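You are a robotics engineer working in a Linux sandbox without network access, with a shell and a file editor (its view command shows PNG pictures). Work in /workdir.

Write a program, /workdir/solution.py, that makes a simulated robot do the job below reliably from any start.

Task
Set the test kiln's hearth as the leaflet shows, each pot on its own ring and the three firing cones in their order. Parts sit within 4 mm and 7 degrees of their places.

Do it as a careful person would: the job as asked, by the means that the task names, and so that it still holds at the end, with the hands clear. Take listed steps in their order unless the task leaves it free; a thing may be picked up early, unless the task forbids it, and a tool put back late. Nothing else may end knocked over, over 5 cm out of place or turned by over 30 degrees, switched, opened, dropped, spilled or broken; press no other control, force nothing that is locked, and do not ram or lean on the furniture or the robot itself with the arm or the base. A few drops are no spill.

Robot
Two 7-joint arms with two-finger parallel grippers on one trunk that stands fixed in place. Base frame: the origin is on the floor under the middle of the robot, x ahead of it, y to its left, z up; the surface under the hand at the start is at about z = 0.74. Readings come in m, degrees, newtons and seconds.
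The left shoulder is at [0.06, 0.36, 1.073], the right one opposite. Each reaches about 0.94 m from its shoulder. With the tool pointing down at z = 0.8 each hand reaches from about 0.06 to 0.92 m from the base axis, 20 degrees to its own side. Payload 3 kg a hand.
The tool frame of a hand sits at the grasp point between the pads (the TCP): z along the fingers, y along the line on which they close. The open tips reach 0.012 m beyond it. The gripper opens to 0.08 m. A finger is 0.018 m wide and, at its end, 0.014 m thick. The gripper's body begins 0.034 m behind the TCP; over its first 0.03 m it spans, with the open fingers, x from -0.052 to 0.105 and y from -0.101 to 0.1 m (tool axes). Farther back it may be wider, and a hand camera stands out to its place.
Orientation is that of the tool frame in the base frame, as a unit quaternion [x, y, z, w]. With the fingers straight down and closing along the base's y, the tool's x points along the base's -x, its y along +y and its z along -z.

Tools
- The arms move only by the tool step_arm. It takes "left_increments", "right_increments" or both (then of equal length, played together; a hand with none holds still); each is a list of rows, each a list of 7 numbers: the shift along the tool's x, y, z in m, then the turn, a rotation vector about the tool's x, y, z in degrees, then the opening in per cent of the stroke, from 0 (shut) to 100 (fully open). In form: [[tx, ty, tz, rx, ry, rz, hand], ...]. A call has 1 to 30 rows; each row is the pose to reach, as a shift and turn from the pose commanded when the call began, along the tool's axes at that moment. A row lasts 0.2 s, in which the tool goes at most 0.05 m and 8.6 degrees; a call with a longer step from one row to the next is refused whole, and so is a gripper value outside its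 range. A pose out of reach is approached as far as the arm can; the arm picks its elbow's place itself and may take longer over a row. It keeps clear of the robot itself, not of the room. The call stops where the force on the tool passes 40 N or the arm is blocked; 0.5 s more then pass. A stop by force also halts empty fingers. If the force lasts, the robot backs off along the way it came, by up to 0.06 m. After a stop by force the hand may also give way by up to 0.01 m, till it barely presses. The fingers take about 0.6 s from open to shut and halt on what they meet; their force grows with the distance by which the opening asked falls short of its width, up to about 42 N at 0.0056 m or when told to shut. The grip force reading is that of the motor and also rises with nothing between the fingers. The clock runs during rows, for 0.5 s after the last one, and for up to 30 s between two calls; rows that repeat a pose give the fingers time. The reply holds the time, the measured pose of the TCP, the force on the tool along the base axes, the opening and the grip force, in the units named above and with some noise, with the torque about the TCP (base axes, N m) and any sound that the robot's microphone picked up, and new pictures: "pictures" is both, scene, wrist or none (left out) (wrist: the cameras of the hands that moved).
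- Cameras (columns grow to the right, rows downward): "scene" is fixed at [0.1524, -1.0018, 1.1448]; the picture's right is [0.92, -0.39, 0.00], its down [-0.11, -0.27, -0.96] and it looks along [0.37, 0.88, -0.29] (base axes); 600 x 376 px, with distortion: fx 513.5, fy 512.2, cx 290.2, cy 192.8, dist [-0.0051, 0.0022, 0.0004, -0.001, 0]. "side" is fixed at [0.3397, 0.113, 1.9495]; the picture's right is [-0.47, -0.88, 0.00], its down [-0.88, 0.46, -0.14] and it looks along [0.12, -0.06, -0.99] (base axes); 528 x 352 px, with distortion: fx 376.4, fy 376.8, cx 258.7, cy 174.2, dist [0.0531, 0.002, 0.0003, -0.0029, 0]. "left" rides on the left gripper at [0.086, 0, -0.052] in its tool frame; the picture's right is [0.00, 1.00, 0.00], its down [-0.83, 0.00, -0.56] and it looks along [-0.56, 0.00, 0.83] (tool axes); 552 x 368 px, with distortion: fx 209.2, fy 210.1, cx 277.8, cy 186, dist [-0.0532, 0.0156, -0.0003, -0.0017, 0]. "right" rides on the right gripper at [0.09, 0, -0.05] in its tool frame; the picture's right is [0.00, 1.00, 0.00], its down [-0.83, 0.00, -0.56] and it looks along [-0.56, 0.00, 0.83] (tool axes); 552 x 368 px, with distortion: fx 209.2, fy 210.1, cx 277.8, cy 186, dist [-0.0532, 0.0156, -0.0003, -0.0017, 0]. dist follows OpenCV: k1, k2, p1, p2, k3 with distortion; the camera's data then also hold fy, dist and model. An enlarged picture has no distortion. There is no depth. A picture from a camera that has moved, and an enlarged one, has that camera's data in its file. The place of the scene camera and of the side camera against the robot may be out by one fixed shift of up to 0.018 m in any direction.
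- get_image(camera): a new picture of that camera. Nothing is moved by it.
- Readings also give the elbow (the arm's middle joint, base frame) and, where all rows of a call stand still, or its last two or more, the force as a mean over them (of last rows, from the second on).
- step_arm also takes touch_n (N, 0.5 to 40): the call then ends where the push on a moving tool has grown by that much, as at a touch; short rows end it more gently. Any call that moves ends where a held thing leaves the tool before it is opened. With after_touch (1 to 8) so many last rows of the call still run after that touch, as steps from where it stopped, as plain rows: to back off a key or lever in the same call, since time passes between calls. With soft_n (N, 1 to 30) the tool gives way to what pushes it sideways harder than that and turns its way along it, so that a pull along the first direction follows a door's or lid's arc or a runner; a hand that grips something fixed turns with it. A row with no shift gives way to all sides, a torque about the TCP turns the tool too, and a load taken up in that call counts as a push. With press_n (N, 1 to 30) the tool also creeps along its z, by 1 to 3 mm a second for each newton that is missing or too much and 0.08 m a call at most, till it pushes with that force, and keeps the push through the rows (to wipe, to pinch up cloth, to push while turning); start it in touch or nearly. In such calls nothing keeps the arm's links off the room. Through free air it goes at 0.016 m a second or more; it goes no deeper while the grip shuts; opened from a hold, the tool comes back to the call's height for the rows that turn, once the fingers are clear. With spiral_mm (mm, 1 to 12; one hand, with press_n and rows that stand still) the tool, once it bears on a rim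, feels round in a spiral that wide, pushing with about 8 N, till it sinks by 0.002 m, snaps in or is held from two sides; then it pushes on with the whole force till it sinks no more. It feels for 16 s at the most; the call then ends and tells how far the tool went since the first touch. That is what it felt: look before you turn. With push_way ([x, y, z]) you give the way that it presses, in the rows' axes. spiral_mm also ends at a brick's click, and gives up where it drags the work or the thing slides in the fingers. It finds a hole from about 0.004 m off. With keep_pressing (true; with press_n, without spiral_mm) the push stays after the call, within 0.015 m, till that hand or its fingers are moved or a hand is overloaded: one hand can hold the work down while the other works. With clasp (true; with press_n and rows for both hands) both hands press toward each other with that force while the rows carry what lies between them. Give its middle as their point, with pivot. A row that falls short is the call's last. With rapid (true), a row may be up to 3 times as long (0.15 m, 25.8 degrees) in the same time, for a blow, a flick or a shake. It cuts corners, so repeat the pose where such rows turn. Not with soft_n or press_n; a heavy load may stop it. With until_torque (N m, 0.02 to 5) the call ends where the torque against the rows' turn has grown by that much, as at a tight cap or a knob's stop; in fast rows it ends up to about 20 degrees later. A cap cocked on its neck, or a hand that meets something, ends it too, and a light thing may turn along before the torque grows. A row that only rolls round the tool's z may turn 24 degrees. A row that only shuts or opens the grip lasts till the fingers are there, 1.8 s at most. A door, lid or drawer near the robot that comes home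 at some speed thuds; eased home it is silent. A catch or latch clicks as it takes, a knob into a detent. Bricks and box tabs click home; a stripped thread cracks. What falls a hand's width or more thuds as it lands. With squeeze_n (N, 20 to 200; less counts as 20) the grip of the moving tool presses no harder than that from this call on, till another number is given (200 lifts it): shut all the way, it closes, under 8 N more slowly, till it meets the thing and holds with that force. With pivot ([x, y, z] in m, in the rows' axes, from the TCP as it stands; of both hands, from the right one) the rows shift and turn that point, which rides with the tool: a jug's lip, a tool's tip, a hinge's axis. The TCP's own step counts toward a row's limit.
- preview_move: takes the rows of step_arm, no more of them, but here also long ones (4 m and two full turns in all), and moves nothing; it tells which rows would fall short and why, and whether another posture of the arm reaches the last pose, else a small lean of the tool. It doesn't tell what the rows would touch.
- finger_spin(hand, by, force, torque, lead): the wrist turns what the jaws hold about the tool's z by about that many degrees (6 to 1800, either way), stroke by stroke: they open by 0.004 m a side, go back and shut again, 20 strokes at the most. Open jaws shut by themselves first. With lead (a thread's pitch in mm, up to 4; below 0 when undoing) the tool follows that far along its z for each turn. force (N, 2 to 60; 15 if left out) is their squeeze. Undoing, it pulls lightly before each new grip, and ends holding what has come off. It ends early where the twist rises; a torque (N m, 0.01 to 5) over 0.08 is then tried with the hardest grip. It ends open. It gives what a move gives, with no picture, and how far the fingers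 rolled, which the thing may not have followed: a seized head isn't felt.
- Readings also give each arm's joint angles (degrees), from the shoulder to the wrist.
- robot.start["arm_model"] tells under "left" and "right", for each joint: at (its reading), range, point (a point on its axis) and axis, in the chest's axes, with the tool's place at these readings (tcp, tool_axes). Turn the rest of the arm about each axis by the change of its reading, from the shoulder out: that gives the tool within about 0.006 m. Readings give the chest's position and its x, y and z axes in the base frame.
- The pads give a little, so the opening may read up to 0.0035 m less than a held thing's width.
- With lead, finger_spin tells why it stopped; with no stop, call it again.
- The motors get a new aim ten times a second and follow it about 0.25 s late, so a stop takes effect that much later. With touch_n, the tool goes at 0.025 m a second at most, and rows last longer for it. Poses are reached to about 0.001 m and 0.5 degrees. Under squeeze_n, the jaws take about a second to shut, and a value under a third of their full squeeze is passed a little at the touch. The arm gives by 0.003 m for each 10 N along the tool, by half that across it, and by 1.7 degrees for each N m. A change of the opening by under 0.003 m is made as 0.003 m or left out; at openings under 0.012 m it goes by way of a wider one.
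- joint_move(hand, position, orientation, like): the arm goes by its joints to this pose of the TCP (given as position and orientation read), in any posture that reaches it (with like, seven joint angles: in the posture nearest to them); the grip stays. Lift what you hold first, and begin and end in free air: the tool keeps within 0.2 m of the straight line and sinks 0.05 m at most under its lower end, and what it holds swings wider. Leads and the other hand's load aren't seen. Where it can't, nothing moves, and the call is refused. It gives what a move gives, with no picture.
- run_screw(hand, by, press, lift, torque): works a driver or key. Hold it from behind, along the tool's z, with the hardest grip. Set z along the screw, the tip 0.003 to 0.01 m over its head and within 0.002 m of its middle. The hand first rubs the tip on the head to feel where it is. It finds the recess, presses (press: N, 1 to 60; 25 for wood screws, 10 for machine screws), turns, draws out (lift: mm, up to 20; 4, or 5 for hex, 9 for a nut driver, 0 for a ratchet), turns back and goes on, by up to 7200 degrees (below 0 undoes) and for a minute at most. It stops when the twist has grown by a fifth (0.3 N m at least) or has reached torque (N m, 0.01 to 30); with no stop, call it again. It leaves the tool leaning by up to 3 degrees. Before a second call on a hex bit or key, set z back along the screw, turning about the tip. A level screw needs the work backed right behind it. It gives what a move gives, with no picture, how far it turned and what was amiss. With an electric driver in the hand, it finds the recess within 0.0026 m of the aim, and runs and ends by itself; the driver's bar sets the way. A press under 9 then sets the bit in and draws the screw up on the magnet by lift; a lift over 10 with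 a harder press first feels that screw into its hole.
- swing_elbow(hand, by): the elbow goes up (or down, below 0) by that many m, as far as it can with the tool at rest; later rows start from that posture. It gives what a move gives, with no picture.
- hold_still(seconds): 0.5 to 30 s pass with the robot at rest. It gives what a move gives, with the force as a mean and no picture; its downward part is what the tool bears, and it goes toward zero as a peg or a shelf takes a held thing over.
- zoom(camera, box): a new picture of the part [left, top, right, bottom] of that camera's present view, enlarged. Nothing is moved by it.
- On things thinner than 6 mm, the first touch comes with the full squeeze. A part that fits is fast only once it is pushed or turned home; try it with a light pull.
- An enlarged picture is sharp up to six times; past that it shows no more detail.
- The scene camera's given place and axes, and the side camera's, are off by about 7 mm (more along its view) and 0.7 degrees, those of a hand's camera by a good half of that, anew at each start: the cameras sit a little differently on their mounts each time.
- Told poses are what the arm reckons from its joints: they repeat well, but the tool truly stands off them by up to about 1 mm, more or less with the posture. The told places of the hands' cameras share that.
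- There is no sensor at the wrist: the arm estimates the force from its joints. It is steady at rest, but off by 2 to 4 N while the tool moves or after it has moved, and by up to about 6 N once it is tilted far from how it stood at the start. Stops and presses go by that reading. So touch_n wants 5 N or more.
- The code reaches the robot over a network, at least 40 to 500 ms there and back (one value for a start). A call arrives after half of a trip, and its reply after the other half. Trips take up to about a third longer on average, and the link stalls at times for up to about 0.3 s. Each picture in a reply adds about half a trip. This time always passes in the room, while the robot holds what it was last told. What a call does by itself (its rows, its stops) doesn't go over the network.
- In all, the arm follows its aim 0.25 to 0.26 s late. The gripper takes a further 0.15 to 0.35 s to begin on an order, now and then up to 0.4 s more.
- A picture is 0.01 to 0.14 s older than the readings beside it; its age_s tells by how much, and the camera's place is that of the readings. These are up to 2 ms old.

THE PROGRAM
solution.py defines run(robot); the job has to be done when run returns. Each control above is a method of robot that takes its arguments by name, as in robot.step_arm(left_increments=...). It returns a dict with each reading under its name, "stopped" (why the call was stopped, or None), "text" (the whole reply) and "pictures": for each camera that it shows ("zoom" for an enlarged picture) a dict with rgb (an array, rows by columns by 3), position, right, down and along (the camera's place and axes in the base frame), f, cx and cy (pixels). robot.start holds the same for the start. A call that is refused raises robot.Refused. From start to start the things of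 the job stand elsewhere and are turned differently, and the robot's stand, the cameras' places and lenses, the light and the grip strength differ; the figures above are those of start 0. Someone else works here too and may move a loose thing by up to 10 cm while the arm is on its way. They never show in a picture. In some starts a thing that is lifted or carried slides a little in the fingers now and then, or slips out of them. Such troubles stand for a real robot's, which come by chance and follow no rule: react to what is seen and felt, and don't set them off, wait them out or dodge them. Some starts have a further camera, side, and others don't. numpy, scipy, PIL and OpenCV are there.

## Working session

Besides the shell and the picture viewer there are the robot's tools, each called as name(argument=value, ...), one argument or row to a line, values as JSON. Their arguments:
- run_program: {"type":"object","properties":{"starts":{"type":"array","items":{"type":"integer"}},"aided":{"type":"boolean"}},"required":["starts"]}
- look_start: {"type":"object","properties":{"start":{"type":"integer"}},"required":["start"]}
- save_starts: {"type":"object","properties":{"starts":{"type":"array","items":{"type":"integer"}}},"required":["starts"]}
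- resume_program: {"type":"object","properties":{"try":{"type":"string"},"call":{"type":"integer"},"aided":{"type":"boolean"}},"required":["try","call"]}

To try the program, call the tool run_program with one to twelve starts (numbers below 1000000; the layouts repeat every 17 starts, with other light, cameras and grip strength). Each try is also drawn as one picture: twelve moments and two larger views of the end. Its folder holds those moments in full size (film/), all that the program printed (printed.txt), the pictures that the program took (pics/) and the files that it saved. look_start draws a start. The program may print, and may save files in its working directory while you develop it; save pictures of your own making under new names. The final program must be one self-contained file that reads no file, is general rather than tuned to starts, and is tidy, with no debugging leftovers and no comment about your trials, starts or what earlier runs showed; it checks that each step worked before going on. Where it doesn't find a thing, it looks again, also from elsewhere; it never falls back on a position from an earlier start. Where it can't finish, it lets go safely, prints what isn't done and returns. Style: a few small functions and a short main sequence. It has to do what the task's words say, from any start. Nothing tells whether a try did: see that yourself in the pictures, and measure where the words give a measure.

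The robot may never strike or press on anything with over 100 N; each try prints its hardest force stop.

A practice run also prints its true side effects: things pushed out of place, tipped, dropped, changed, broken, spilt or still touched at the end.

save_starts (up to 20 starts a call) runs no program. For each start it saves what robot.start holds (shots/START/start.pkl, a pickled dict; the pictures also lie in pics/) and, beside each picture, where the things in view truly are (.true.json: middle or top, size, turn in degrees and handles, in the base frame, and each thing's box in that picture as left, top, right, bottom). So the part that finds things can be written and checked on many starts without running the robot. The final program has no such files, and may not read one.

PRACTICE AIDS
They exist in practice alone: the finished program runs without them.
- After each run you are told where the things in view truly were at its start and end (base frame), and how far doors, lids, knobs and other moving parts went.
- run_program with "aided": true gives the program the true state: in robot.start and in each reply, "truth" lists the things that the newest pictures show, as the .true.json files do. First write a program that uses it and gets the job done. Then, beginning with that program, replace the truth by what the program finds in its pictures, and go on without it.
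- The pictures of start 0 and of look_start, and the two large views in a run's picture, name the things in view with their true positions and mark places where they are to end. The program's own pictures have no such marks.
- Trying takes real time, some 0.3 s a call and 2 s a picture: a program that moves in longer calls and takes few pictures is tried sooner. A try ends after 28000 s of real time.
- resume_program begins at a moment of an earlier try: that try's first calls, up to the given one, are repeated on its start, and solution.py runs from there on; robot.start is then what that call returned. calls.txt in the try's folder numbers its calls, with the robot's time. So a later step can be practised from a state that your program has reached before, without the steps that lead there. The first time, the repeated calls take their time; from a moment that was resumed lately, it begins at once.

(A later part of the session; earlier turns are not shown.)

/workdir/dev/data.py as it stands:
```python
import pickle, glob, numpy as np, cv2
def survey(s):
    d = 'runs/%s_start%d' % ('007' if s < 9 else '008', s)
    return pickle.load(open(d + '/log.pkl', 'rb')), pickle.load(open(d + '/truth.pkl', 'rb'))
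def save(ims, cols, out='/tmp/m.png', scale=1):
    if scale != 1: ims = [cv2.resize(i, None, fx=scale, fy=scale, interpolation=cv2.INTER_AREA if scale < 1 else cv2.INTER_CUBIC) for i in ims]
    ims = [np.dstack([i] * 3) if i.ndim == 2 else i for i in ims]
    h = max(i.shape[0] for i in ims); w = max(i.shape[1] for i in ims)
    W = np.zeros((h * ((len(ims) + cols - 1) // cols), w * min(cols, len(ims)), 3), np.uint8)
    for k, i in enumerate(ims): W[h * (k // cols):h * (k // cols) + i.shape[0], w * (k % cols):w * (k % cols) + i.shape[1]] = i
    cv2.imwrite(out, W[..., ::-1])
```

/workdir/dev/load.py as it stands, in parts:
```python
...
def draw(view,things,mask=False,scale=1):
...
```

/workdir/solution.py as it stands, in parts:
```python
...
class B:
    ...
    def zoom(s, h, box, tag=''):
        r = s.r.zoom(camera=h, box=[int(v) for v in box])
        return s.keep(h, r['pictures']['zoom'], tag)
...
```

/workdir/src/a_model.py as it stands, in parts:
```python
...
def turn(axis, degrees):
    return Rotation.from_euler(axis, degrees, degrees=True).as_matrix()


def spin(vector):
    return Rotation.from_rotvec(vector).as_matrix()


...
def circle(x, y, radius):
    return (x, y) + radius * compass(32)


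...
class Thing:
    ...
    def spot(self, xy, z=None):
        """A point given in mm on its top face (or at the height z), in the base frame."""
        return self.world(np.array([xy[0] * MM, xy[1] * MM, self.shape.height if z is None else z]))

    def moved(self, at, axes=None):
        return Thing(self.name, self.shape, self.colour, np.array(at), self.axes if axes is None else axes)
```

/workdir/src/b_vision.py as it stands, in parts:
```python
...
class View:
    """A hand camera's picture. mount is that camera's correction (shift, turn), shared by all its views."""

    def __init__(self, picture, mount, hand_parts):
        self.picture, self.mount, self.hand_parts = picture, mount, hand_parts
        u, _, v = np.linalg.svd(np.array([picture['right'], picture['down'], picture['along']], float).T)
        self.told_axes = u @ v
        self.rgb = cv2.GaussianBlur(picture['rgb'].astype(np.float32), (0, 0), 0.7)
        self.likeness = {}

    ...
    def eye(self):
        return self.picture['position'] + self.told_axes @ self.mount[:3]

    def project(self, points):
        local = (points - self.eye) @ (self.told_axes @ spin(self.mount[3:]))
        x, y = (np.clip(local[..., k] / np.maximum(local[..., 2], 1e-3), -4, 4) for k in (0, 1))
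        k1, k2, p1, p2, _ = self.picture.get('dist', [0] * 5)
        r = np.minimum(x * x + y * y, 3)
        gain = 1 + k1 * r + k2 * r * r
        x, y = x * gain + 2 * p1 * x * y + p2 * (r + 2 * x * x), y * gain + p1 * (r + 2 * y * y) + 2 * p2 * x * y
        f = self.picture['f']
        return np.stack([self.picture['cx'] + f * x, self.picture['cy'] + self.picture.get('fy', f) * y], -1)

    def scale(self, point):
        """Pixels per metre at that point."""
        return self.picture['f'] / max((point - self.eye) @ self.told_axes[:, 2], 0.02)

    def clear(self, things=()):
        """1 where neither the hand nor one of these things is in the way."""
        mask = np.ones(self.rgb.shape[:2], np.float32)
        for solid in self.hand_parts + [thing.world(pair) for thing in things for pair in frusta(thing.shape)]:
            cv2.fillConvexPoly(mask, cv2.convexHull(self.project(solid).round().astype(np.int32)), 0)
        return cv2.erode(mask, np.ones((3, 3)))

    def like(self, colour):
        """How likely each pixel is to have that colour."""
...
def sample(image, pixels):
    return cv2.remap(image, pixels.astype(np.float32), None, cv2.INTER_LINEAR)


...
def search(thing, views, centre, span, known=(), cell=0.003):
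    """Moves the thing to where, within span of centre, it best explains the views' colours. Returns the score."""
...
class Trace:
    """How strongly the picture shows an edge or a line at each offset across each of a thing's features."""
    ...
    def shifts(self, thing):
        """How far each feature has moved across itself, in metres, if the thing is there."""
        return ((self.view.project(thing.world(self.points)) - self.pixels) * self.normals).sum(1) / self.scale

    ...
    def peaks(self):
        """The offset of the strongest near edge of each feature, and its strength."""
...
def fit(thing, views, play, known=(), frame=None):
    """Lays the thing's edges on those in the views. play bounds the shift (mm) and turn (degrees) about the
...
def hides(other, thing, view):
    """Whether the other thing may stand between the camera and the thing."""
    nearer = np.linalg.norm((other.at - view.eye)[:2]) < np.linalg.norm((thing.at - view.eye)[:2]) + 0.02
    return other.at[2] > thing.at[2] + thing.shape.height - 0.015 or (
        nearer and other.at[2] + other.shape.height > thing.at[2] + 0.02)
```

```bash
cd /workdir; cat > src/c_arm.py <<'EOF'
# ---------------------------------------------------------------- moving

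DOWN = np.diag([-1.0, 1.0, -1.0])
SIDES = {'left': 1, 'right': -1}


class Trouble(Exception):
    """A step did not work."""


def tool_axes(angles):
    """Angles are (yaw, lean of the fingers toward that yaw, roll about it); all zero points the fingers down."""
    yaw, lean, roll = angles
    return turn('z', yaw) @ turn('x', roll) @ turn('y', -lean) @ DOWN


def block(xs, ys, zs):
    return MM * np.array(list(itertools.product(xs, ys, zs)), float)


def hand_outline(opening):
    """Convex solids in the tool frame that cover what a hand's camera sees of its own hand."""
    half = opening / 2 / MM
    return [block((-36, 36), (-104, 104), (-40, -31))] + [
        np.r_[block((-11, 11), (s * (half - 2), s * (half + 16)), (-8, 14)),
              block((-14, 14), (s * half, s * (half + 29)), (-36, -30))] for s in (1, -1)]


class Arm:
    def __init__(self, robot, side):
        self.robot, self.side, self.sign = robot, side, SIDES[side]
        self.reading = robot.start
        self.shoulder = np.array(robot.start['chest position']) + robot.start['arm_model'][side]['point'][0]
        self.angles = np.array([np.degrees(np.arctan2(-self.axes[1, 0], -self.axes[0, 0])), 0, 0])
        self.grip = 0.08
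        self.mount = np.zeros(6)
        camera = robot.start['pictures'][side]
        self.camera = dict(camera, position=self.axes.T @ (camera['position'] - self.at),
                           **{key: self.axes.T @ camera[key] for key in ('right', 'down', 'along')})

    @property
    def at(self):
        return np.array(self.reading[self.side + '_position'])

    @property
    def axes(self):
        return Rotation.from_quat(self.reading[self.side + '_orientation']).as_matrix()

    @property
    def opening(self):
        return self.reading[self.side + '_opening']

    def bearing(self, at):
        return np.degrees(np.arctan2(*(at - self.shoulder)[1::-1]))

    def stretch(self, at, angles):
        """The distance from the shoulder to the wrist; the straight arm measures 0.719 m."""
        along = tool_axes(angles)[:, 2]
        flange = at - 0.207 * along - self.shoulder
        axial = flange @ along
        return np.hypot(axial, np.linalg.norm(flange - axial * along) - 0.088)

    def follow(self, path, **options):
        """Runs through the poses (at, angles, grip), one a row. Returns why it stopped early, or None."""
        for first in range(0, len(path), 20):
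            at, axes = self.at, self.axes
            rows = [[*(axes.T @ (p - at)), *Rotation.from_matrix(axes.T @ tool_axes(a)).as_rotvec(degrees=True),
                     min(g / 0.0008, 100)] for p, a, g in path[first:first + 20]]
            self.reading = self.robot.step_arm(**{self.side + '_increments': np.array(rows).tolist()}, **options)
            if self.reading['stopped']:
                _, self.angles, self.grip = min(path[first:first + 20], key=lambda pose: np.linalg.norm(pose[0] - self.at)
                                                + 0.1 * np.linalg.norm(tool_axes(pose[1]) - self.axes))
                return self.reading['stopped']
        _, self.angles, self.grip = path[-1]
        return None

    def move(self, *stops, grip=None, step=0.04, rest=1, **options):
        """Goes in straight lines through the stops (at, angles)."""
        grip = self.grip if grip is None else grip
        path = [(self.at, self.angles, grip)]
        for at, angles in stops:
            start, begun, _ = path[-1]
            count = int(max(np.linalg.norm(at - start) / step, np.abs(angles - begun).sum() / min(7, 250 * step))) + 1
            path += [(start + (at - start) * k / count, begun + (angles - begun) * k / count, grip) for k in range(1, count + 1)]
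        return self.follow(path[1:] + path[-1:] * rest, **options)

    def look(self, at=None, radius=None):
        """A picture from this hand; enlarged, if given a place and the radius to be shown around it."""
        hand = [self.at + solid @ self.axes.T for solid in hand_outline(self.opening)]
        if at is None:
            return View(self.robot.get_image(camera=self.side)['pictures'][self.side], self.mount, hand)
        own, local = View(self.camera, self.mount, []), self.axes.T @ (at - self.at)
        size = np.array(self.camera['rgb'].shape[1::-1])
        half = size / 2 * np.clip(2 * radius * own.scale(local) / size[1], 1 / 6, 1)
        middle = np.clip(own.project(local), half, size - half)
        box = [int(edge) for edge in np.r_[middle - half, middle + half]]
        return View(self.robot.zoom(camera=self.side, box=box)['pictures']['zoom'], self.mount, hand)


EOF
cat > src/d_survey.py <<'EOF'
# ---------------------------------------------------------------- getting to know the bench

def pose(x, y, z, yaw=0, lean=0, roll=0):
    return np.array([x, y, z], float), np.array([yaw, lean, roll], float)


def park(arm):
    arm.move((np.r_[arm.at[:2], max(arm.at[2], 1.08)], arm.angles), pose(0.36, 0.52 * arm.sign, 1.08, 20 * arm.sign), grip=0.08)


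def within_reach(arm, at, angles, limit=0.68):
    toward = (arm.shoulder - at) * (1, 1, 0)
    while arm.stretch(at, angles) > limit:
        at = at + 0.01 * toward
    return at, angles


def overview(arm):
    """Pictures of this arm's side of the bench from above."""
    views = []
    for x, y, lean in ((0.50, 0.42, -10), (0.68, 0.40, -15), (0.52, 0.10, -10), (0.66, 0.10, -15)):
        arm.move(pose(x, y * arm.sign, 1.08, 0, lean), grip=0.08)
        views.append(arm.look())
    return views


def circle_hearth(arm, hearth):
    """Pictures of the hearth from all round, for the calibration."""
    views, middle = [], hearth.spot((0, 0))
    for swing, lean, distance in ((90, 0, 0.28), (40, -20, 0.26), (0, 15, 0.33), (-60, -10, 0.26), (-130, 0, 0.28)):
        angles = np.array([arm.bearing(middle) + swing, lean, 0])
        at = middle - tool_axes(angles) @ (arm.camera['position'] + distance * arm.camera['along'])
        arm.move(within_reach(arm, at, angles))
        views.append(arm.look(middle, 0.11))
    return views


def calibrate(arms, views, hearth):
    """Finds how each camera sits on its hand, and the hearth's place, from the rings in all views."""
    sightings = []
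    for view in views:
        seen = hearth.moved(hearth.at)
        if fit(seen, [view], (20, 20, 14, 0, 0, 3)) > 0.4 and fit(seen, [view], (2, 2, 2, 1, 1, 1)) > 0.6:
            trace = Trace(seen, view, view.clear(), 0.001)
            offsets, strength = trace.peaks()
            sightings.append((trace, offsets, np.sqrt(strength)))

    def misfit(x):
        for k, arm in enumerate(arms):
            arm.mount[:] = x[4 + 6 * k:10 + 6 * k]
        hearth.at, hearth.axes = x[:3], spin(x[3] * UP)
        priors = np.r_[(x[2] - BENCH) / 0.0005, x[4:] / np.tile([0.006] * 3 + [0.007] * 3, len(arms))]
        return np.concatenate([0.15 * weight * (trace.shifts(hearth) - offsets) / 0.0004 for trace, offsets, weight in sightings]
                              + [0.5 * priors])
    solution = least_squares(misfit, np.r_[hearth.at, np.radians(hearth.yaw), np.zeros(6 * len(arms))], x_scale=0.001)
    solution = least_squares(misfit, solution.x, x_scale=0.001, loss='soft_l1', f_scale=0.3)
    misfit(solution.x)
    return sightings


EOF
cat > dev/rec.py <<'EOF'
import pickle, time
LOG = []
_look = Arm.look
def _logged(self, at=None, radius=None):
    v = _look(self, at, radius)
    LOG.append(dict(tag=TAG[0], hand=self.side, pose=(self.at, self.axes), opening=self.opening, pic=v.picture, mount=self.mount.copy()))
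    return v
Arm.look = _logged
TAG = ['']
def dump(**kw):
    pickle.dump(dict(log=LOG, **kw), open('log.pkl', 'wb'))
EOF
cat > dev/e3.py <<'EOF'
def run(robot):
    arms = [Arm(robot, s) for s in SIDES]
    hearth = Thing('hearth', HEARTH, 'warm')
    views = []
    park(arms[1])
    for arm in arms:
        TAG[0] = 'survey'
        own = overview(arm)
        search(hearth, own, (0.68, 0, BENCH), (0.22, 0.25), cell=0.004)
        TAG[0] = 'hearth'
        views += own + circle_hearth(arm, hearth)
        park(arm)
    s = calibrate(arms, views, hearth)
    dump(truth=robot.get_image(camera='scene').get('truth'), mounts={a.side: a.mount for a in arms}, hearth=(hearth.at, hearth.axes))
    print(len(s), np.round(hearth.at, 4), round(hearth.yaw, 2))
EOF
cat src/[a-y]_*.py dev/rec.py dev/e3.py > solution.py
```

```text
(no output)
```

run_program(
  starts=[0,6],
  aided=true,
)

```text
start 0: the program ran to its end; ended at 69 s after 42 calls; force stops 0; side effects: none; picture: runs/013_start0/film.png
truly, at the start (base frame, m): tall kiln prop middle [0.464, 0.43, 0.793], turned 45.0 degrees; tall kiln prop middle [0.464, 0.054, 0.793], turned -160.0 degrees; tall kiln prop middle [0.713, 0.093, 0.793], turned -66.0 degrees; green bud bottle middle [0.749, -0.073, 0.778], turned 137.0 degrees; black bud bottle middle [0.384, -0.342, 0.778], turned 93.0 degrees; blue bud bottle middle [0.475, -0.197, 0.778], turned 37.0 degrees; three-ring kiln shelf middle [0.577, 0.236, 0.779], turned -87.0 degrees; short kiln prop middle [0.799, 0.042, 0.779], turned -106.0 degrees; short kiln prop middle [0.441, 0.294, 0.779], turned 46.0 degrees; short kiln prop middle [0.41, 0.216, 0.779], turned -105.0 degrees; white sake cup middle [0.565, -0.507, 0.763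], turned 172.0 degrees; red sake cup middle [0.457, -0.3, 0.763], turned 154.0 degrees; yellow sake cup middle [0.383, -0.22, 0.763], turned 3.0 degrees; top kiln shelf middle [0.62, -0.265, 0.779], turned -90.0 degrees; brown salt jar middle [0.484, -0.407, 0.759], turned 88.0 degrees; salt jar lid middle [0.651, -0.493, 0.753], turned 178.0 degrees
truly, at the end (base frame, m): tall kiln prop middle [0.464, 0.43, 0.793], turned 45.0 degrees; tall kiln prop middle [0.464, 0.054, 0.793], turned -160.0 degrees; tall kiln prop middle [0.713, 0.093, 0.793], turned -66.0 degrees; green bud bottle middle [0.749, -0.073, 0.778], turned 137.0 degrees; black bud bottle middle [0.384, -0.342, 0.778], turned 93.0 degrees; blue bud bottle middle [0.475, -0.197, 0.778], turned 37.0 degrees; three-ring kiln shelf middle [0.577, 0.236, 0.779], turned -87.0 degrees; short kiln prop middle [0.799, 0.042, 0.779], turned -106.0 degrees; short kiln prop middle [0.441, 0.294, 0.779], turned 46.0 degrees; short kiln prop middle [0.41, 0.216, 0.779], turned -105.0 degrees; white sake cup middle [0.565, -0.507, 0.763], turned 172.0 degrees; red sake cup middle [0.457, -0.3, 0.763], turned 154.0 degrees; yellow sake cup middle [0.383, -0.22, 0.763], turned 3.0 degrees; top kiln shelf middle [0.62, -0.265, 0.779], turned -90.0 degrees; brown salt jar middle [0.484, -0.407, 0.759], turned 88.0 degrees; salt jar lid middle [0.651, -0.493, 0.753], turned 178.0 degrees
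18 [5.852e-01 3.000e-04 7.408e-01] -0.02

start 6: the program ran to its end; ended at 86 s after 42 calls; force stops 0; side effects: none; picture: runs/013_start6/film.png
truly, at the start (base frame, m): tall kiln prop middle [0.614, 0.165, 0.793], turned -26.0 degrees; tall kiln prop middle [0.569, 0.103, 0.793], turned 98.0 degrees; tall kiln prop middle [0.767, 0.336, 0.793], turned -85.0 degrees; green bud bottle middle [0.893, -0.407, 0.778], turned -15.0 degrees; black bud bottle middle [0.824, -0.521, 0.778], turned -131.0 degrees; blue bud bottle middle [0.714, -0.28, 0.778], turned 125.0 degrees; three-ring kiln shelf middle [0.895, 0.228, 0.779], turned -90.0 degrees; short kiln prop middle [0.552, 0.188, 0.779], turned 45.0 degrees; short kiln prop middle [0.685, 0.192, 0.779], turned -8.0 degrees; short kiln prop middle [0.546, -0.024, 0.779], turned 55.0 degrees; white sake cup middle [0.72, -0.401, 0.763], turned -97.0 degrees; red sake cup middle [0.609, -0.175, 0.763], turned -95.0 degrees; yellow sake cup middle [0.596, -0.277, 0.763], turned -64.0 degrees; top kiln shelf middle [0.856, -0.251, 0.779], turned -95.0 degrees; brown salt jar middle [0.719, -0.492, 0.759], turned -156.0 degrees; salt jar lid middle [0.809, -0.399, 0.753], turned -171.0 degrees
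truly, at the end (base frame, m): tall kiln prop middle [0.614, 0.165, 0.793], turned -26.0 degrees; tall kiln prop middle [0.569, 0.103, 0.793], turned 98.0 degrees; tall kiln prop middle [0.767, 0.336, 0.793], turned -85.0 degrees; green bud bottle middle [0.893, -0.407, 0.778], turned -15.0 degrees; black bud bottle middle [0.824, -0.521, 0.778], turned -131.0 degrees; blue bud bottle middle [0.714, -0.28, 0.778], turned 125.0 degrees; three-ring kiln shelf middle [0.895, 0.228, 0.779], turned -90.0 degrees; short kiln prop middle [0.552, 0.188, 0.779], turned 45.0 degrees; short kiln prop middle [0.685, 0.192, 0.779], turned -8.0 degrees; short kiln prop middle [0.546, -0.024, 0.779], turned 55.0 degrees; white sake cup middle [0.72, -0.401, 0.763], turned -97.0 degrees; red sake cup middle [0.609, -0.175, 0.763], turned -95.0 degrees; yellow sake cup middle [0.596, -0.277, 0.763], turned -64.0 degrees; top kiln shelf middle [0.856, -0.251, 0.779], turned -95.0 degrees; brown salt jar middle [0.719, -0.492, 0.759], turned -156.0 degrees; salt jar lid middle [0.809, -0.399, 0.753], turned -171.0 degrees
18 [7.854e-01 3.000e-04 7.401e-01] -0.02
```

```bash
cd /workdir; cat >> dev/load.py <<'EOF'
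class FakeArm:
    def __init__(s, side): s.side=side; s.mount=np.zeros(6)
def latest(s, lo=13):
    return sorted(d for d in glob.glob('/workdir/runs/*_start%d'%s) if int(d.split('/')[-1][:3])>=lo)[-1]
def loadrun(d):
    return pickle.load(open(d+'/log.pkl','rb'))
def mkviews(L,M):
    return [View(l['pic'],M[l['hand']],[l['pose'][0]+s@l['pose'][1].T for s in hand_outline(l['opening'])]) for l in L]
EOF
cat > dev/t2.py <<'EOF'
from load import *
for s in map(int,sys.argv[1:]):
    D=loadrun(latest(s)); L=D['log']; M=D['mounts']; H=Thing('hearth',HEARTH,'warm',*D['hearth'])
    V=mkviews(L,M)
    for h in M: print(h,M[h][:3]*1000,np.degrees(M[h][3:]))
    for l,v in zip(L,V):
        t=H.moved(H.at); sh=fit(t,[v],(3,3,3,0,0,1))
        print(l['hand'][0],l['tag'],np.round(l['pose'][0],2),np.round((t.at-H.at)*1000,2),round(t.yaw-H.yaw,2),round(sh,2))
    save([draw(v,[H],True) for l,v in zip(L,V) if l['tag']=='hearth'][:9],3)
EOF
python3 dev/t2.py 0 6; cat runs/013_start6/calls.txt | cut -c1-150 | head -50
```

```text
left [-1.3891  0.9181  2.4683] [-0.0852  0.0349 -0.2284]
right [-3.1532  9.0847  0.7574] [0.2385 0.0345 0.2789]
l survey [0.5  0.42 1.08] [-0.16  0.04  0.05] 0.07 1.0
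l survey [0.68 0.4  1.08] [0.09 0.29 0.26] 0.03 0.99
l survey [0.52 0.1  1.08] [ 0.49  0.04 -0.24] 0.1 1.0
l survey [0.66 0.1  1.08] [-0.11  0.09  0.26] 0.07 1.0
l hearth [ 0.54 -0.06  0.96] [ 1.45  0.47 -0.45] 0.05 1.0
l hearth [ 0.58 -0.    0.95] [0.59 0.42 0.22] 0.1 1.0
l hearth [0.46 0.09 0.97] [0.4  0.98 0.27] -0.0 1.0
l hearth [0.59 0.03 0.95] [0.55 1.3  1.05] 0.04 1.0
l hearth [0.65 0.02 0.96] [0.91 1.47 0.09] 0.03 1.0
r survey [ 0.5  -0.42  1.08] [ 0.13 -0.45  0.54] -0.04 1.0
r survey [ 0.68 -0.4   1.08] [-0.16 -0.34  0.36] 0.13 1.0
r survey [ 0.52 -0.1   1.08] [-0.25 -0.81  0.08] -0.12 1.0
r survey [ 0.66 -0.1   1.08] [-0.13 -0.54 -0.2 ] -0.05 1.0
r hearth [ 0.61 -0.05  0.96] [-1.09 -0.4   0.11] -0.09 1.0
r hearth [0.58 0.   0.95] [-0.8  -0.45 -0.04] -0.07 1.0
r hearth [ 0.45 -0.09  0.97] [-0.91 -0.09  0.41] -0.02 1.0
r hearth [0.55 0.01 0.95] [-0.46 -0.61  0.23] -0.08 1.0
r hearth [0.58 0.07 0.96] [-0.45 -0.95 -0.01] -0.07 1.0
left [ 2.261  -1.8502 -1.0979] [-0.4078  0.0385 -0.2538]
right [-3.0653 -2.8063 -6.8721] [-0.6545  0.1292  0.3854]
l survey [0.5  0.42 1.08] [ 0.26 -0.4  -0.36] 0.2 1.0
l survey [0.68 0.4  1.08] [ 0.61 -0.45 -0.71] 0.06 1.0
l survey [0.52 0.1  1.08] [ 0.35 -0.8  -0.7 ] 0.09 1.0
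l survey [0.66 0.1  1.08] [ 0.48 -0.65 -0.86] 0.07 1.0
l hearth [ 0.71 -0.04  0.96] [ 0.52 -0.27 -0.53] 0.04 1.0
l hearth [0.69 0.05 0.95] [ 0.3  -0.26 -0.59] 0.04 1.0
l hearth [0.64 0.07 0.97] [ 1.14 -0.69 -0.45] 0.06 1.0
l hearth [0.74 0.05 0.95] [ 0.82 -0.4  -0.81] 0.07 1.0
l hearth [0.76 0.06 0.96] [ 0.41 -0.8  -1.09] 0.07 1.0
r survey [ 0.5  -0.42  1.08] [ 0.25 -0.2   0.14] 0.02 1.0
r survey [ 0.68 -0.4   1.08] [ 0.21  0.18 -0.06] 0.01 1.0
r survey [ 0.52 -0.1   1.08] [-0.43 -0.33  0.16] -0.02 1.0
r survey [ 0.66 -0.1   1.08] [-0.44 -0.1  -0.11] -0.05 1.0
r hearth [ 0.76 -0.09  0.96] [-0.21  0.44  0.62] -0.1 1.0
r hearth [ 0.68 -0.05  0.95] [-0.32  0.52  0.63] -0.07 1.0
r hearth [ 0.64 -0.07  0.97] [-1.05  0.26  0.28] -0.09 1.0
r hearth [ 0.71 -0.01  0.95] [-0.73  0.31  0.31] -0.04 1.0
r hearth [0.71 0.02 0.96] [-0.54  0.24  0.18] -0.08 1.0
1 2.7 s step_arm
2 5.1 s step_arm
3 5.5 s get_image
4 7.8 s step_arm
5 8.3 s get_image
6 11.4 s step_arm
7 11.8 s get_image
8 14.1 s step_arm
9 14.4 s get_image
10 18.5 s step_arm
11 18.9 s zoom
12 22.4 s step_arm
13 22.8 s zoom
14 26.3 s step_arm
15 26.8 s zoom
16 30.6 s step_arm
17 31.0 s zoom
18 34.8 s step_arm
19 35.2 s zoom
20 40.3 s step_arm
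21 43.5 s step_arm
22 45.9 s step_arm
23 46.3 s get_image
24 48.6 s step_arm
25 49.0 s get_image
26 52.2 s step_arm
27 52.7 s get_image
28 54.9 s step_arm
29 55.3 s get_image
30 60.9 s step_arm
31 61.3 s zoom
32 64.8 s step_arm
33 65.3 s zoom
34 68.8 s step_arm
35 69.2 s zoom
36 73.2 s step_arm
37 73.6 s zoom
38 77.4 s step_arm
39 77.8 s zoom
40 82.9 s step_arm
41 84.2 s step_arm
42 85.7 s get_image
```

View /tmp/m.png

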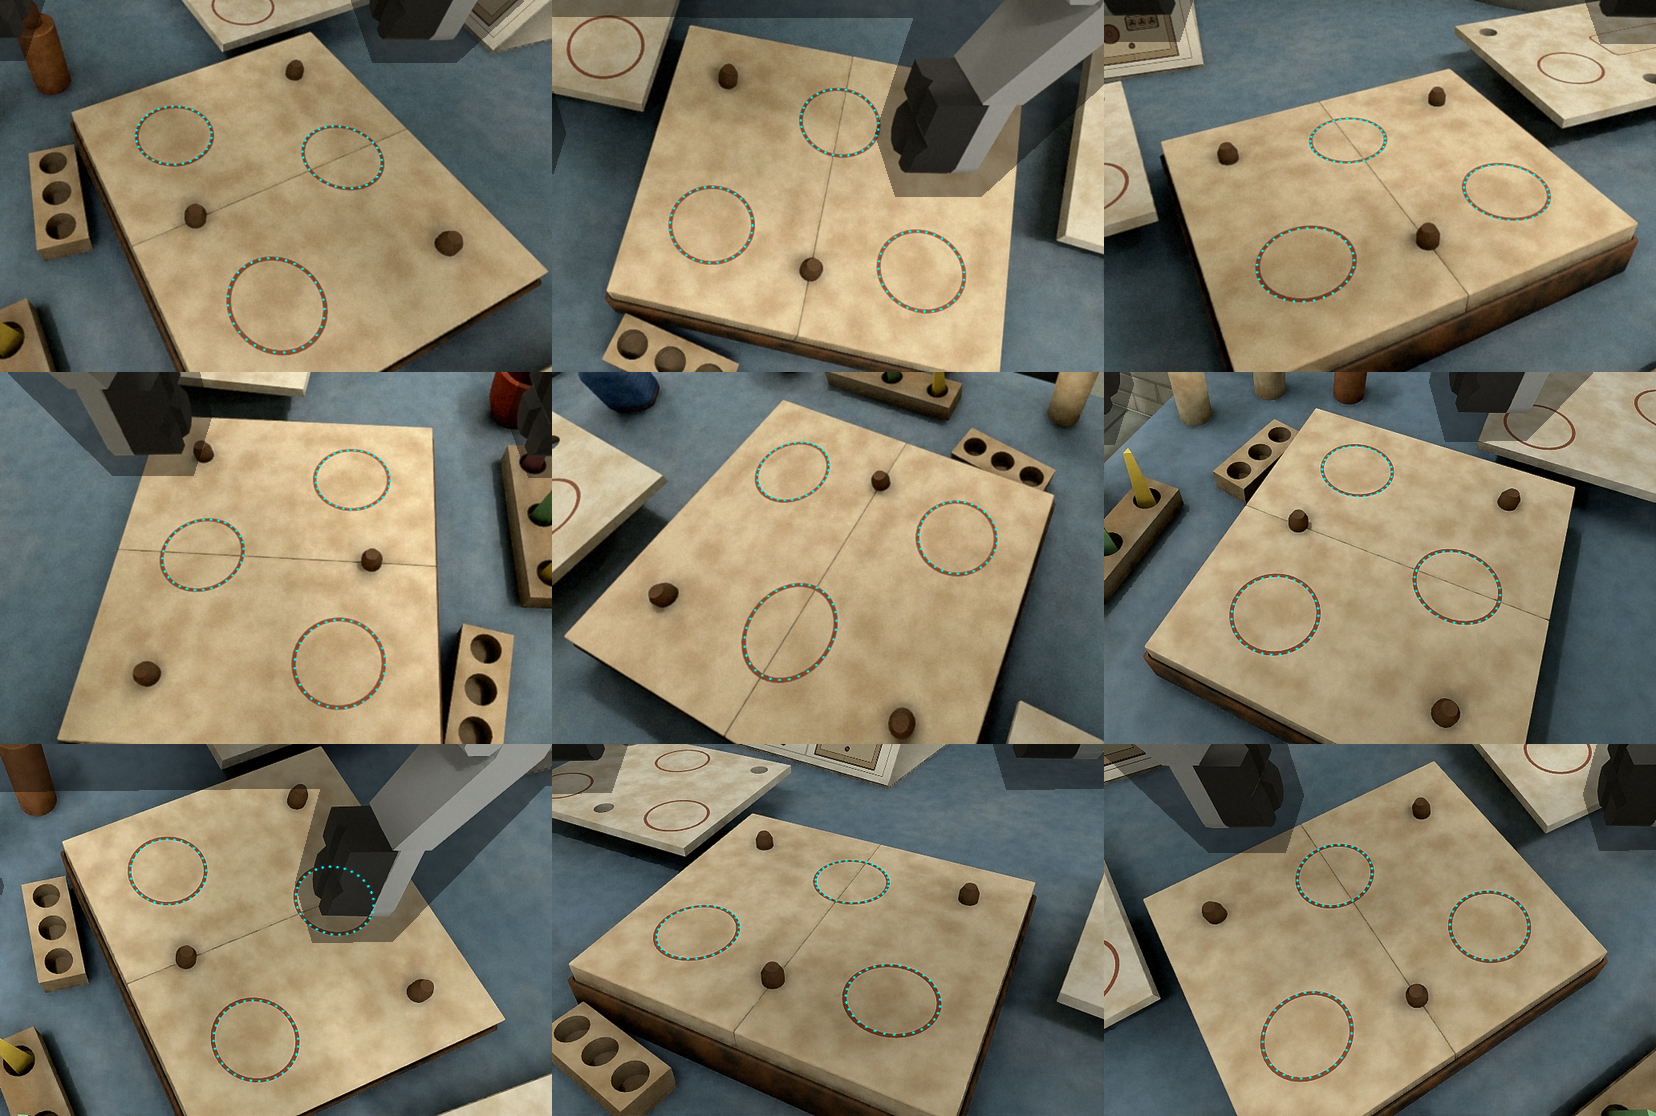

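```bash
cd /workdir; python3 - <<'EOF'
import re
p='src/b_vision.py'; s=open(p).read()
s=s.replace('''    """A hand camera's picture. mount is that camera's correction (shift, turn), shared by all its views."""''','''    """A hand camera's picture. mount holds that camera's shift and turn, and its arm's offset, for all its views."""''')
s=s.replace("return self.picture['position'] + self.told_axes @ self.mount[:3]","return self.picture['position'] + self.told_axes @ self.mount[:3] + self.mount[6:]")
s=s.replace("spin(self.mount[3:])","spin(self.mount[3:6])")
open(p,'w').write(s)
p='src/c_arm.py'; s=open(p).read()
s=s.replace("block((-36, 36), (-104, 104), (-40, -31))","block((-30, 30), (-104, 104), (-44, -34))")
s=s.replace("self.mount = np.zeros(6)","self.mount = np.zeros(9)")
s=s.replace("return np.array(self.reading[self.side + '_position'])","return self.reading[self.side + '_position'] + self.mount[6:]")
open(p,'w').write(s)
p='src/d_survey.py'; s=open(p).read()
s=s.replace("arm.mount[:] = x[4 + 6 * k:10 + 6 * k]","arm.mount[:] = x[4 + 9 * k:13 + 9 * k]")
s=s.replace("[0.006] * 3 + [0.007] * 3","[0.006] * 3 + [0.007] * 3 + [0.0007] * 3").replace("np.zeros(6 * len(arms))","np.zeros(9 * len(arms))")
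open(p,'w').write(s)
p='dev/load.py'; s=open(p).read()
s=s.replace("s.mount=np.zeros(6)","s.mount=np.zeros(9)")
open(p,'w').write(s)
EOF
cat > dev/t3.py <<'EOF'
from load import *
out={}
for s in range(17):
    L,T=survey(s); arms=[FakeArm(h) for h in ('left','right')]; M={a.side:a.mount for a in arms}
    L=[dict(l,opening=0.08) for l in L if l['tag']=='survey']; V=mkviews(L,M)
    H=Thing('hearth',HEARTH,'warm'); search(H,V,(0.68,0,BENCH),(0.22,0.25),cell=0.004)
    H.at=np.array([0.585+0.05*round((H.at[0]-0.583)/0.05),0.05*round(H.at[1]/0.05),0.74]); H.axes=np.eye(3)
    obs=[]
    for v in V:
        t=H.moved(H.at)
        if fit(t,[v],(20,20,14,0,0,3))>0.4 and fit(t,[v],(2,2,2,1,1,1))>0.6:
            tr=Trace(t,v,v.clear(),0.001); o,w=tr.peaks(); obs.append((tr,o,np.sqrt(w)))
    def f(x):
        arms[0].mount[:6]=x[:6]; arms[1].mount[:6]=x[6:]
        return np.concatenate([0.15*w*(tr.shifts(H)-o)/0.0004 for tr,o,w in obs]+[0.5*x/0.006])
    r=least_squares(f,np.zeros(12),x_scale=0.001,loss='soft_l1',f_scale=0.3); f(r.x)
    print(s,len(obs),H.at,np.round(r.x[:3]*1000,1),np.round(np.degrees(r.x[3:6]),2),np.round(r.x[6:9]*1000,1),np.round(np.degrees(r.x[9:]),2),round(r.fun.std(),3))
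    out[s]=dict(log=L,mounts=M,hearth=(H.at,H.axes),truth=T)
pickle.dump(out,open('dev/surveys.pkl','wb'))
EOF
python3 dev/t3.py
cat > dev/t4.py <<'EOF'
from load import *
S=pickle.load(open('dev/surveys.pkl','rb'))
ims=[]
for s in map(int,sys.argv[1:]):
    D=S[s]; V=mkviews(D['log'],D['mounts'])
    xs=np.arange(1.25,0.25,-0.003); ys=np.arange(0.85,-0.85,-0.003); G=np.stack(np.meshgrid(xs,ys,indexing='ij'),-1); P=np.dstack([G,np.full(G.shape[:2],0.74)])
    st=[]
    for v in V:
        u=v.project(P); a=sample(v.rgb,u); a[sample(v.clear(),u)<0.99]=np.nan; st.append(a)
    im=np.nan_to_num(np.nanmedian(st,0)).astype(np.uint8)
    for x in np.arange(0.3,1.25,0.1): cv2.line(im,(0,int((1.25-x)/0.003)),(12,int((1.25-x)/0.003)),(255,255,0)); cv2.putText(im,'%.1f'%x,(14,int((1.25-x)/0.003)+4),0,0.35,(255,255,0))
    for y in np.arange(-0.8,0.85,0.2): cv2.putText(im,'|%.1f'%y,(int((0.85-y)/0.003),330),0,0.35,(255,255,0))
    cv2.putText(im,str(s),(50,20),0,0.7,(255,0,255),2); ims.append(im)
save(ims,3)
EOF
python3 dev/t4.py 0 3 6 7 8 11 13 1 10 2>/dev/null
```

```text
0 8 [0.585 0.    0.74 ] [-2.5  1.2  2.3] [-0.06  0.17 -0.12] [-3.1 10.7  2. ] [0.53 0.03 0.28] 0.14
1 8 [0.585 0.05  0.74 ] [ 0.4  1.3 10.1] [-0.03 -0.25  0.38] [ 1.   1.6 -2.7] [-0.09  0.02 -0.43] 0.141
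2 8 [ 0.635 -0.05   0.74 ] [-5.5  0.7  2.9] [-0.04  0.22 -0.11] [ 3.5  4.2 -5.1] [ 0.09 -0.2  -0.26] 0.068
3 8 [0.735 0.1   0.74 ] [-2.6 -3.5 -6.8] [ 0.67 -0.08 -0.01] [-1.3 -4.  10.1] [-0.01  0.18 -0.06] 0.095
4 8 [0.635 0.    0.74 ] [ 1.6  4.5 -8.8] [ 0.55  0.04 -0.07] [ 3.4 -1.6 -2.6] [-0.2  -0.22  0.11] 0.087
5 8 [ 0.635 -0.05   0.74 ] [ 3.2 -1.   2.2] [-0.35  0.56  0.28] [ 6.   1.5 -0.6] [-0.17 -0.03 -0.29] 0.136
6 8 [0.785 0.    0.74 ] [ 2.6 -2.4 -2.9] [-0.4   0.1  -0.22] [-3.8 -2.2 -5.8] [-0.56  0.23  0.33] 0.087
7 8 [0.735 0.05  0.74 ] [-2.5  0.3  7.8] [ 0.23 -0.2   0.16] [ 3.1  4.7 -3.8] [ 0.17 -0.12  0.26] 0.071
8 1 [0.835 0.25  0.74 ] [0. 0. 0.] [0. 0. 0.] [-4.7 -4.8 -0.2] [ 0.04  0.01 -0.01] 0.104
9 8 [0.635 0.    0.74 ] [-3.2 -3.8 -3.1] [ 0.02 -0.07 -0.31] [-0.3  4.1 -4.3] [-0.5  -0.07 -0.11] 0.075
10 8 [0.585 0.05  0.74 ] [ 0.6 -4.5 -1.8] [ 0.34  0.06 -0.16] [-3.   0.8  0.3] [ 0.13  0.02 -0.32] 0.063
11 8 [ 0.735 -0.05   0.74 ] [-0.8  0.8  5.3] [-0.26  0.25 -0.22] [-0.8  5.9  0.6] [-0.17 -0.    0.35] 0.084
12 8 [0.685 0.    0.74 ] [-0.7 -2.6  2.9] [-0.6  -0.14 -0.04] [-1.3  2.4 13.6] [-0.23  0.09 -0.02] 0.133
13 8 [ 0.685 -0.1    0.74 ] [2.6 1.  3.6] [-0.13  0.32 -0.02] [-2.9  1.5 -1.8] [-0.48 -0.13  0.13] 0.074
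14 8 [ 0.685 -0.05   0.74 ] [ 1.  -2.2 -8.8] [-0.17 -0.1  -0.13] [ 0.3  1.5 -7. ] [ 0.2  -0.16  0.27] 0.078
15 8 [0.635 0.    0.74 ] [ 0.1  2.5 -3.4] [-0.05  0.25  0.08] [-0.3  2.  -2.4] [-0.24 -0.19 -0.28] 0.072
16 8 [ 0.635 -0.05   0.74 ] [-3.7 -0.6 -0.4] [0.68 0.26 0.03] [3.7 1.8 6.6] [ 0.13 -0.07  0.32] 0.079
```

View /tmp/m.png

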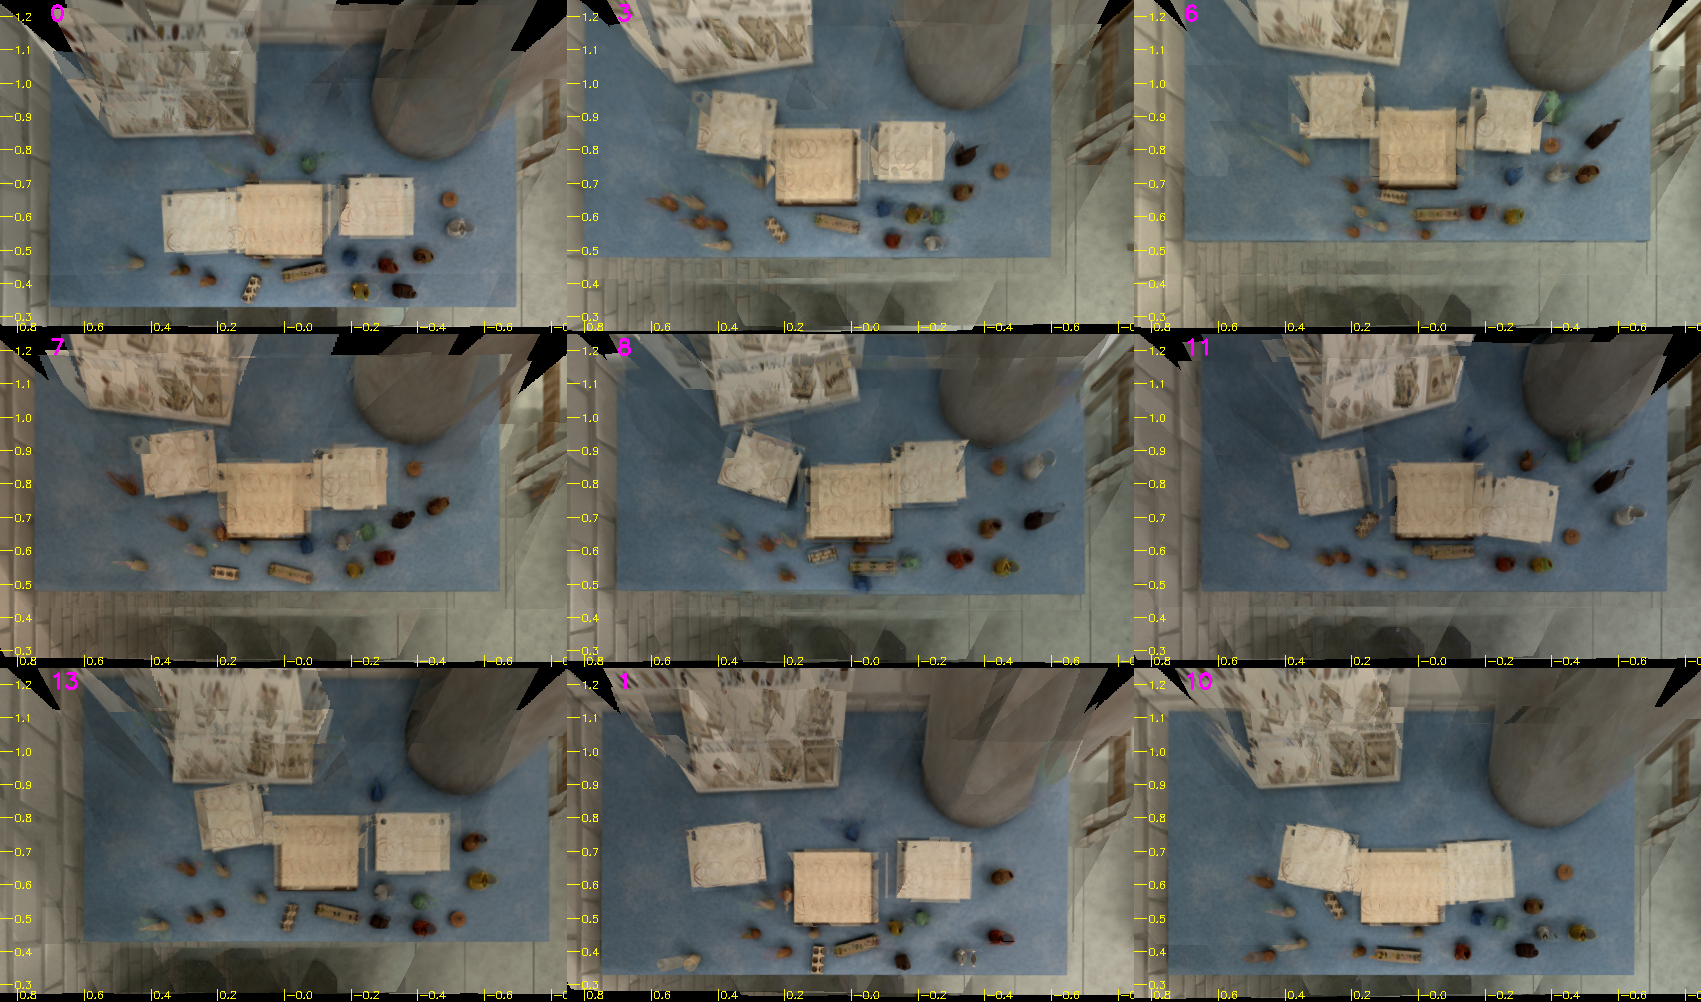

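```bash
cd /workdir; sed -i "s/H=Thing('hearth',HEARTH,'warm')/H=Thing('hearth',HEARTH,'tan')/" dev/t3.py; python3 dev/t3.py | cut -c1-40 | tr '\n' ';'; cat >> dev/load.py <<'EOF'
def from_truth(T):
    out=[]
    for o in T:
        n=o['name']
        sh,col=(TALL_PROP,'tan') if 'tall' in n else (SHORT_PROP,'brown') if 'short' in n else (BOTTLE,n.split()[0]) if 'bottle' in n else (CUP,n.split()[0].replace('white','pale')) if 'cup' in n else (MIDDLE_SHELF,'pale') if 'three' in n else (TOP_SHELF,'pale') if 'top' in n else (LID,'brown') if 'lid' in n else (JAR,'brown')
        out.append(Thing(n,sh,col,np.array([*o['centre'][:2],o['foot_top_z'][0]]),turn('z',o['yaw']+(90 if 'shelf' in n else 0))))
    return out
EOF
cat > dev/t5.py <<'EOF'
from load import *
import collections
S=pickle.load(open('dev/surveys.pkl','rb')); C=collections.defaultdict(list)
for s,D in S.items():
    V=mkviews(D['log'],D['mounts']); T=from_truth(D['truth'])+[Thing('hearth',HEARTH,'tan',*D['hearth'])]
    for v in V:
        v.like('bench'); hp=v.hand_parts
        for t in T:
            m=v.clear([o for o in T if o is not t and hides(o,t,v)])
            v.hand_parts=[]; own=1-v.clear([t]); v.hand_parts=hp
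            own=cv2.erode(own,np.ones((6,6)))*m
            x=v.tone[own>0]
            if len(x): C[t.name].append(x[np.random.randint(len(x),size=40)])
        P=np.c_[np.random.uniform(-0.22,0.15,300),np.random.uniform(-0.65,0.65,300),np.zeros(300)]+D['hearth'][0]
        u=v.project(P)[None]; ok=sample(cv2.erode(v.clear(T),np.ones((5,5))),u)[0]>0.99
        C['bench'].append(sample(v.tone,u)[0][ok])
np.set_printoptions(precision=2)
im=np.full((900,1700,3),255,np.uint8)
for i,(k,x) in enumerate(C.items()):
    x=np.concatenate(x); print(k.ljust(22),np.median(x,0),np.percentile(x,10,axis=0),np.percentile(x,90,axis=0))
    col=[int(c) for c in cv2.cvtColor(np.uint8([[[i*13,255,220 if i%2 else 130]]]),cv2.COLOR_HSV2RGB)[0,0]]
    for p in x[np.random.randint(len(x),size=900)]:
        cv2.circle(im,(int(250+p[0]*480),int(700-p[1]*480)),1,col,-1); cv2.circle(im,(int(1100+(p[0]+p[1])*300),int(300-p[2]*280)),1,col,-1)
    m=np.median(x,0); cv2.putText(im,k,(int(250+m[0]*480),int(700-m[1]*480)),0,0.45,(0,0,0)); cv2.putText(im,k,(int(1100+(m[0]+m[1])*300),int(300-m[2]*280)),0,0.45,(0,0,0))
save([im],1)
EOF
python3 dev/t5.py
```

```text
0 8 [0.585 0.    0.74 ] [-2.5  1.2  2.3];1 8 [0.585 0.05  0.74 ] [ 0.4  1.3 10.1];2 8 [ 0.635 -0.05   0.74 ] [-5.5  0.7  2;3 8 [0.735 0.1   0.74 ] [-2.6 -3.5 -6.8];4 8 [0.635 0.    0.74 ] [ 1.6  4.5 -8.8];5 8 [ 0.635 -0.05   0.74 ] [ 3.2 -1.   2;6 8 [0.785 0.    0.74 ] [ 2.6 -2.4 -2.9];7 8 [0.735 0.05  0.74 ] [-2.5  0.3  7.8];8 8 [0.735 0.    0.74 ] [-4.  -3.2 -5. ];9 8 [0.635 0.    0.74 ] [-3.2 -3.8 -3.1];10 8 [0.585 0.05  0.74 ] [ 0.6 -4.5 -1.8;11 8 [ 0.735 -0.05   0.74 ] [-0.8  0.8  ;12 8 [0.685 0.    0.74 ] [-0.7 -2.6  2.9;13 8 [ 0.685 -0.1    0.74 ] [2.6 1.  3.6;14 8 [ 0.685 -0.05   0.74 ] [ 1.  -2.2 -;15 8 [0.635 0.    0.74 ] [ 0.1  2.5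 -3.4;16 8 [ 0.635 -0.05   0.74 ] [-3.7 -0.6 -;tall kiln prop         [0.3  0.37 0.11] [ 0.26  0.32 -0.33] [0.34 0.44 0.42]
green bud bottle       [-0.07  0.36 -0.22] [-0.12  0.32 -0.69] [-0.03  0.44  0.1 ]
three-ring kiln shelf  [0.23 0.23 0.46] [0.21 0.2  0.1 ] [0.27 0.27 0.63]
short kiln prop        [ 0.58  0.56 -0.46] [ 0.51  0.42 -1.04] [ 0.69  0.76 -0.09]
top kiln shelf         [0.23 0.23 0.47] [0.21 0.2  0.21] [0.26 0.27 0.62]
hearth                 [0.29 0.3  0.48] [0.26 0.28 0.18] [0.33 0.33 0.63]
bench                  [0.01 0.   0.03] [-0.02 -0.01 -0.2 ] [0.05 0.03 0.17]
black bud bottle       [ 0.51  0.29 -1.48] [ 0.25  0.08 -1.95] [ 0.62  0.42 -1.06]
blue bud bottle        [-0.16 -0.21 -0.48] [-0.27 -0.29 -1.02] [-0.1  -0.16 -0.11]
white sake cup         [ 0.21  0.21 -0.13] [ 0.18  0.17 -0.73] [0.24 0.3  0.35]
red sake cup           [ 1.04  0.37 -1.37] [ 0.52  0.08 -1.95] [ 1.3   0.62 -0.57]
yellow sake cup        [ 0.44  1.   -0.8 ] [ 0.35  0.55 -1.56] [ 0.68  1.29 -0.06]
brown salt jar         [ 0.56  0.51 -1.06] [ 0.42  0.14 -1.88] [ 0.73  0.7  -0.41]
salt jar lid           [ 0.52  0.52 -0.36] [ 0.45  0.4  -0.76] [ 0.59  0.66 -0.17]
```

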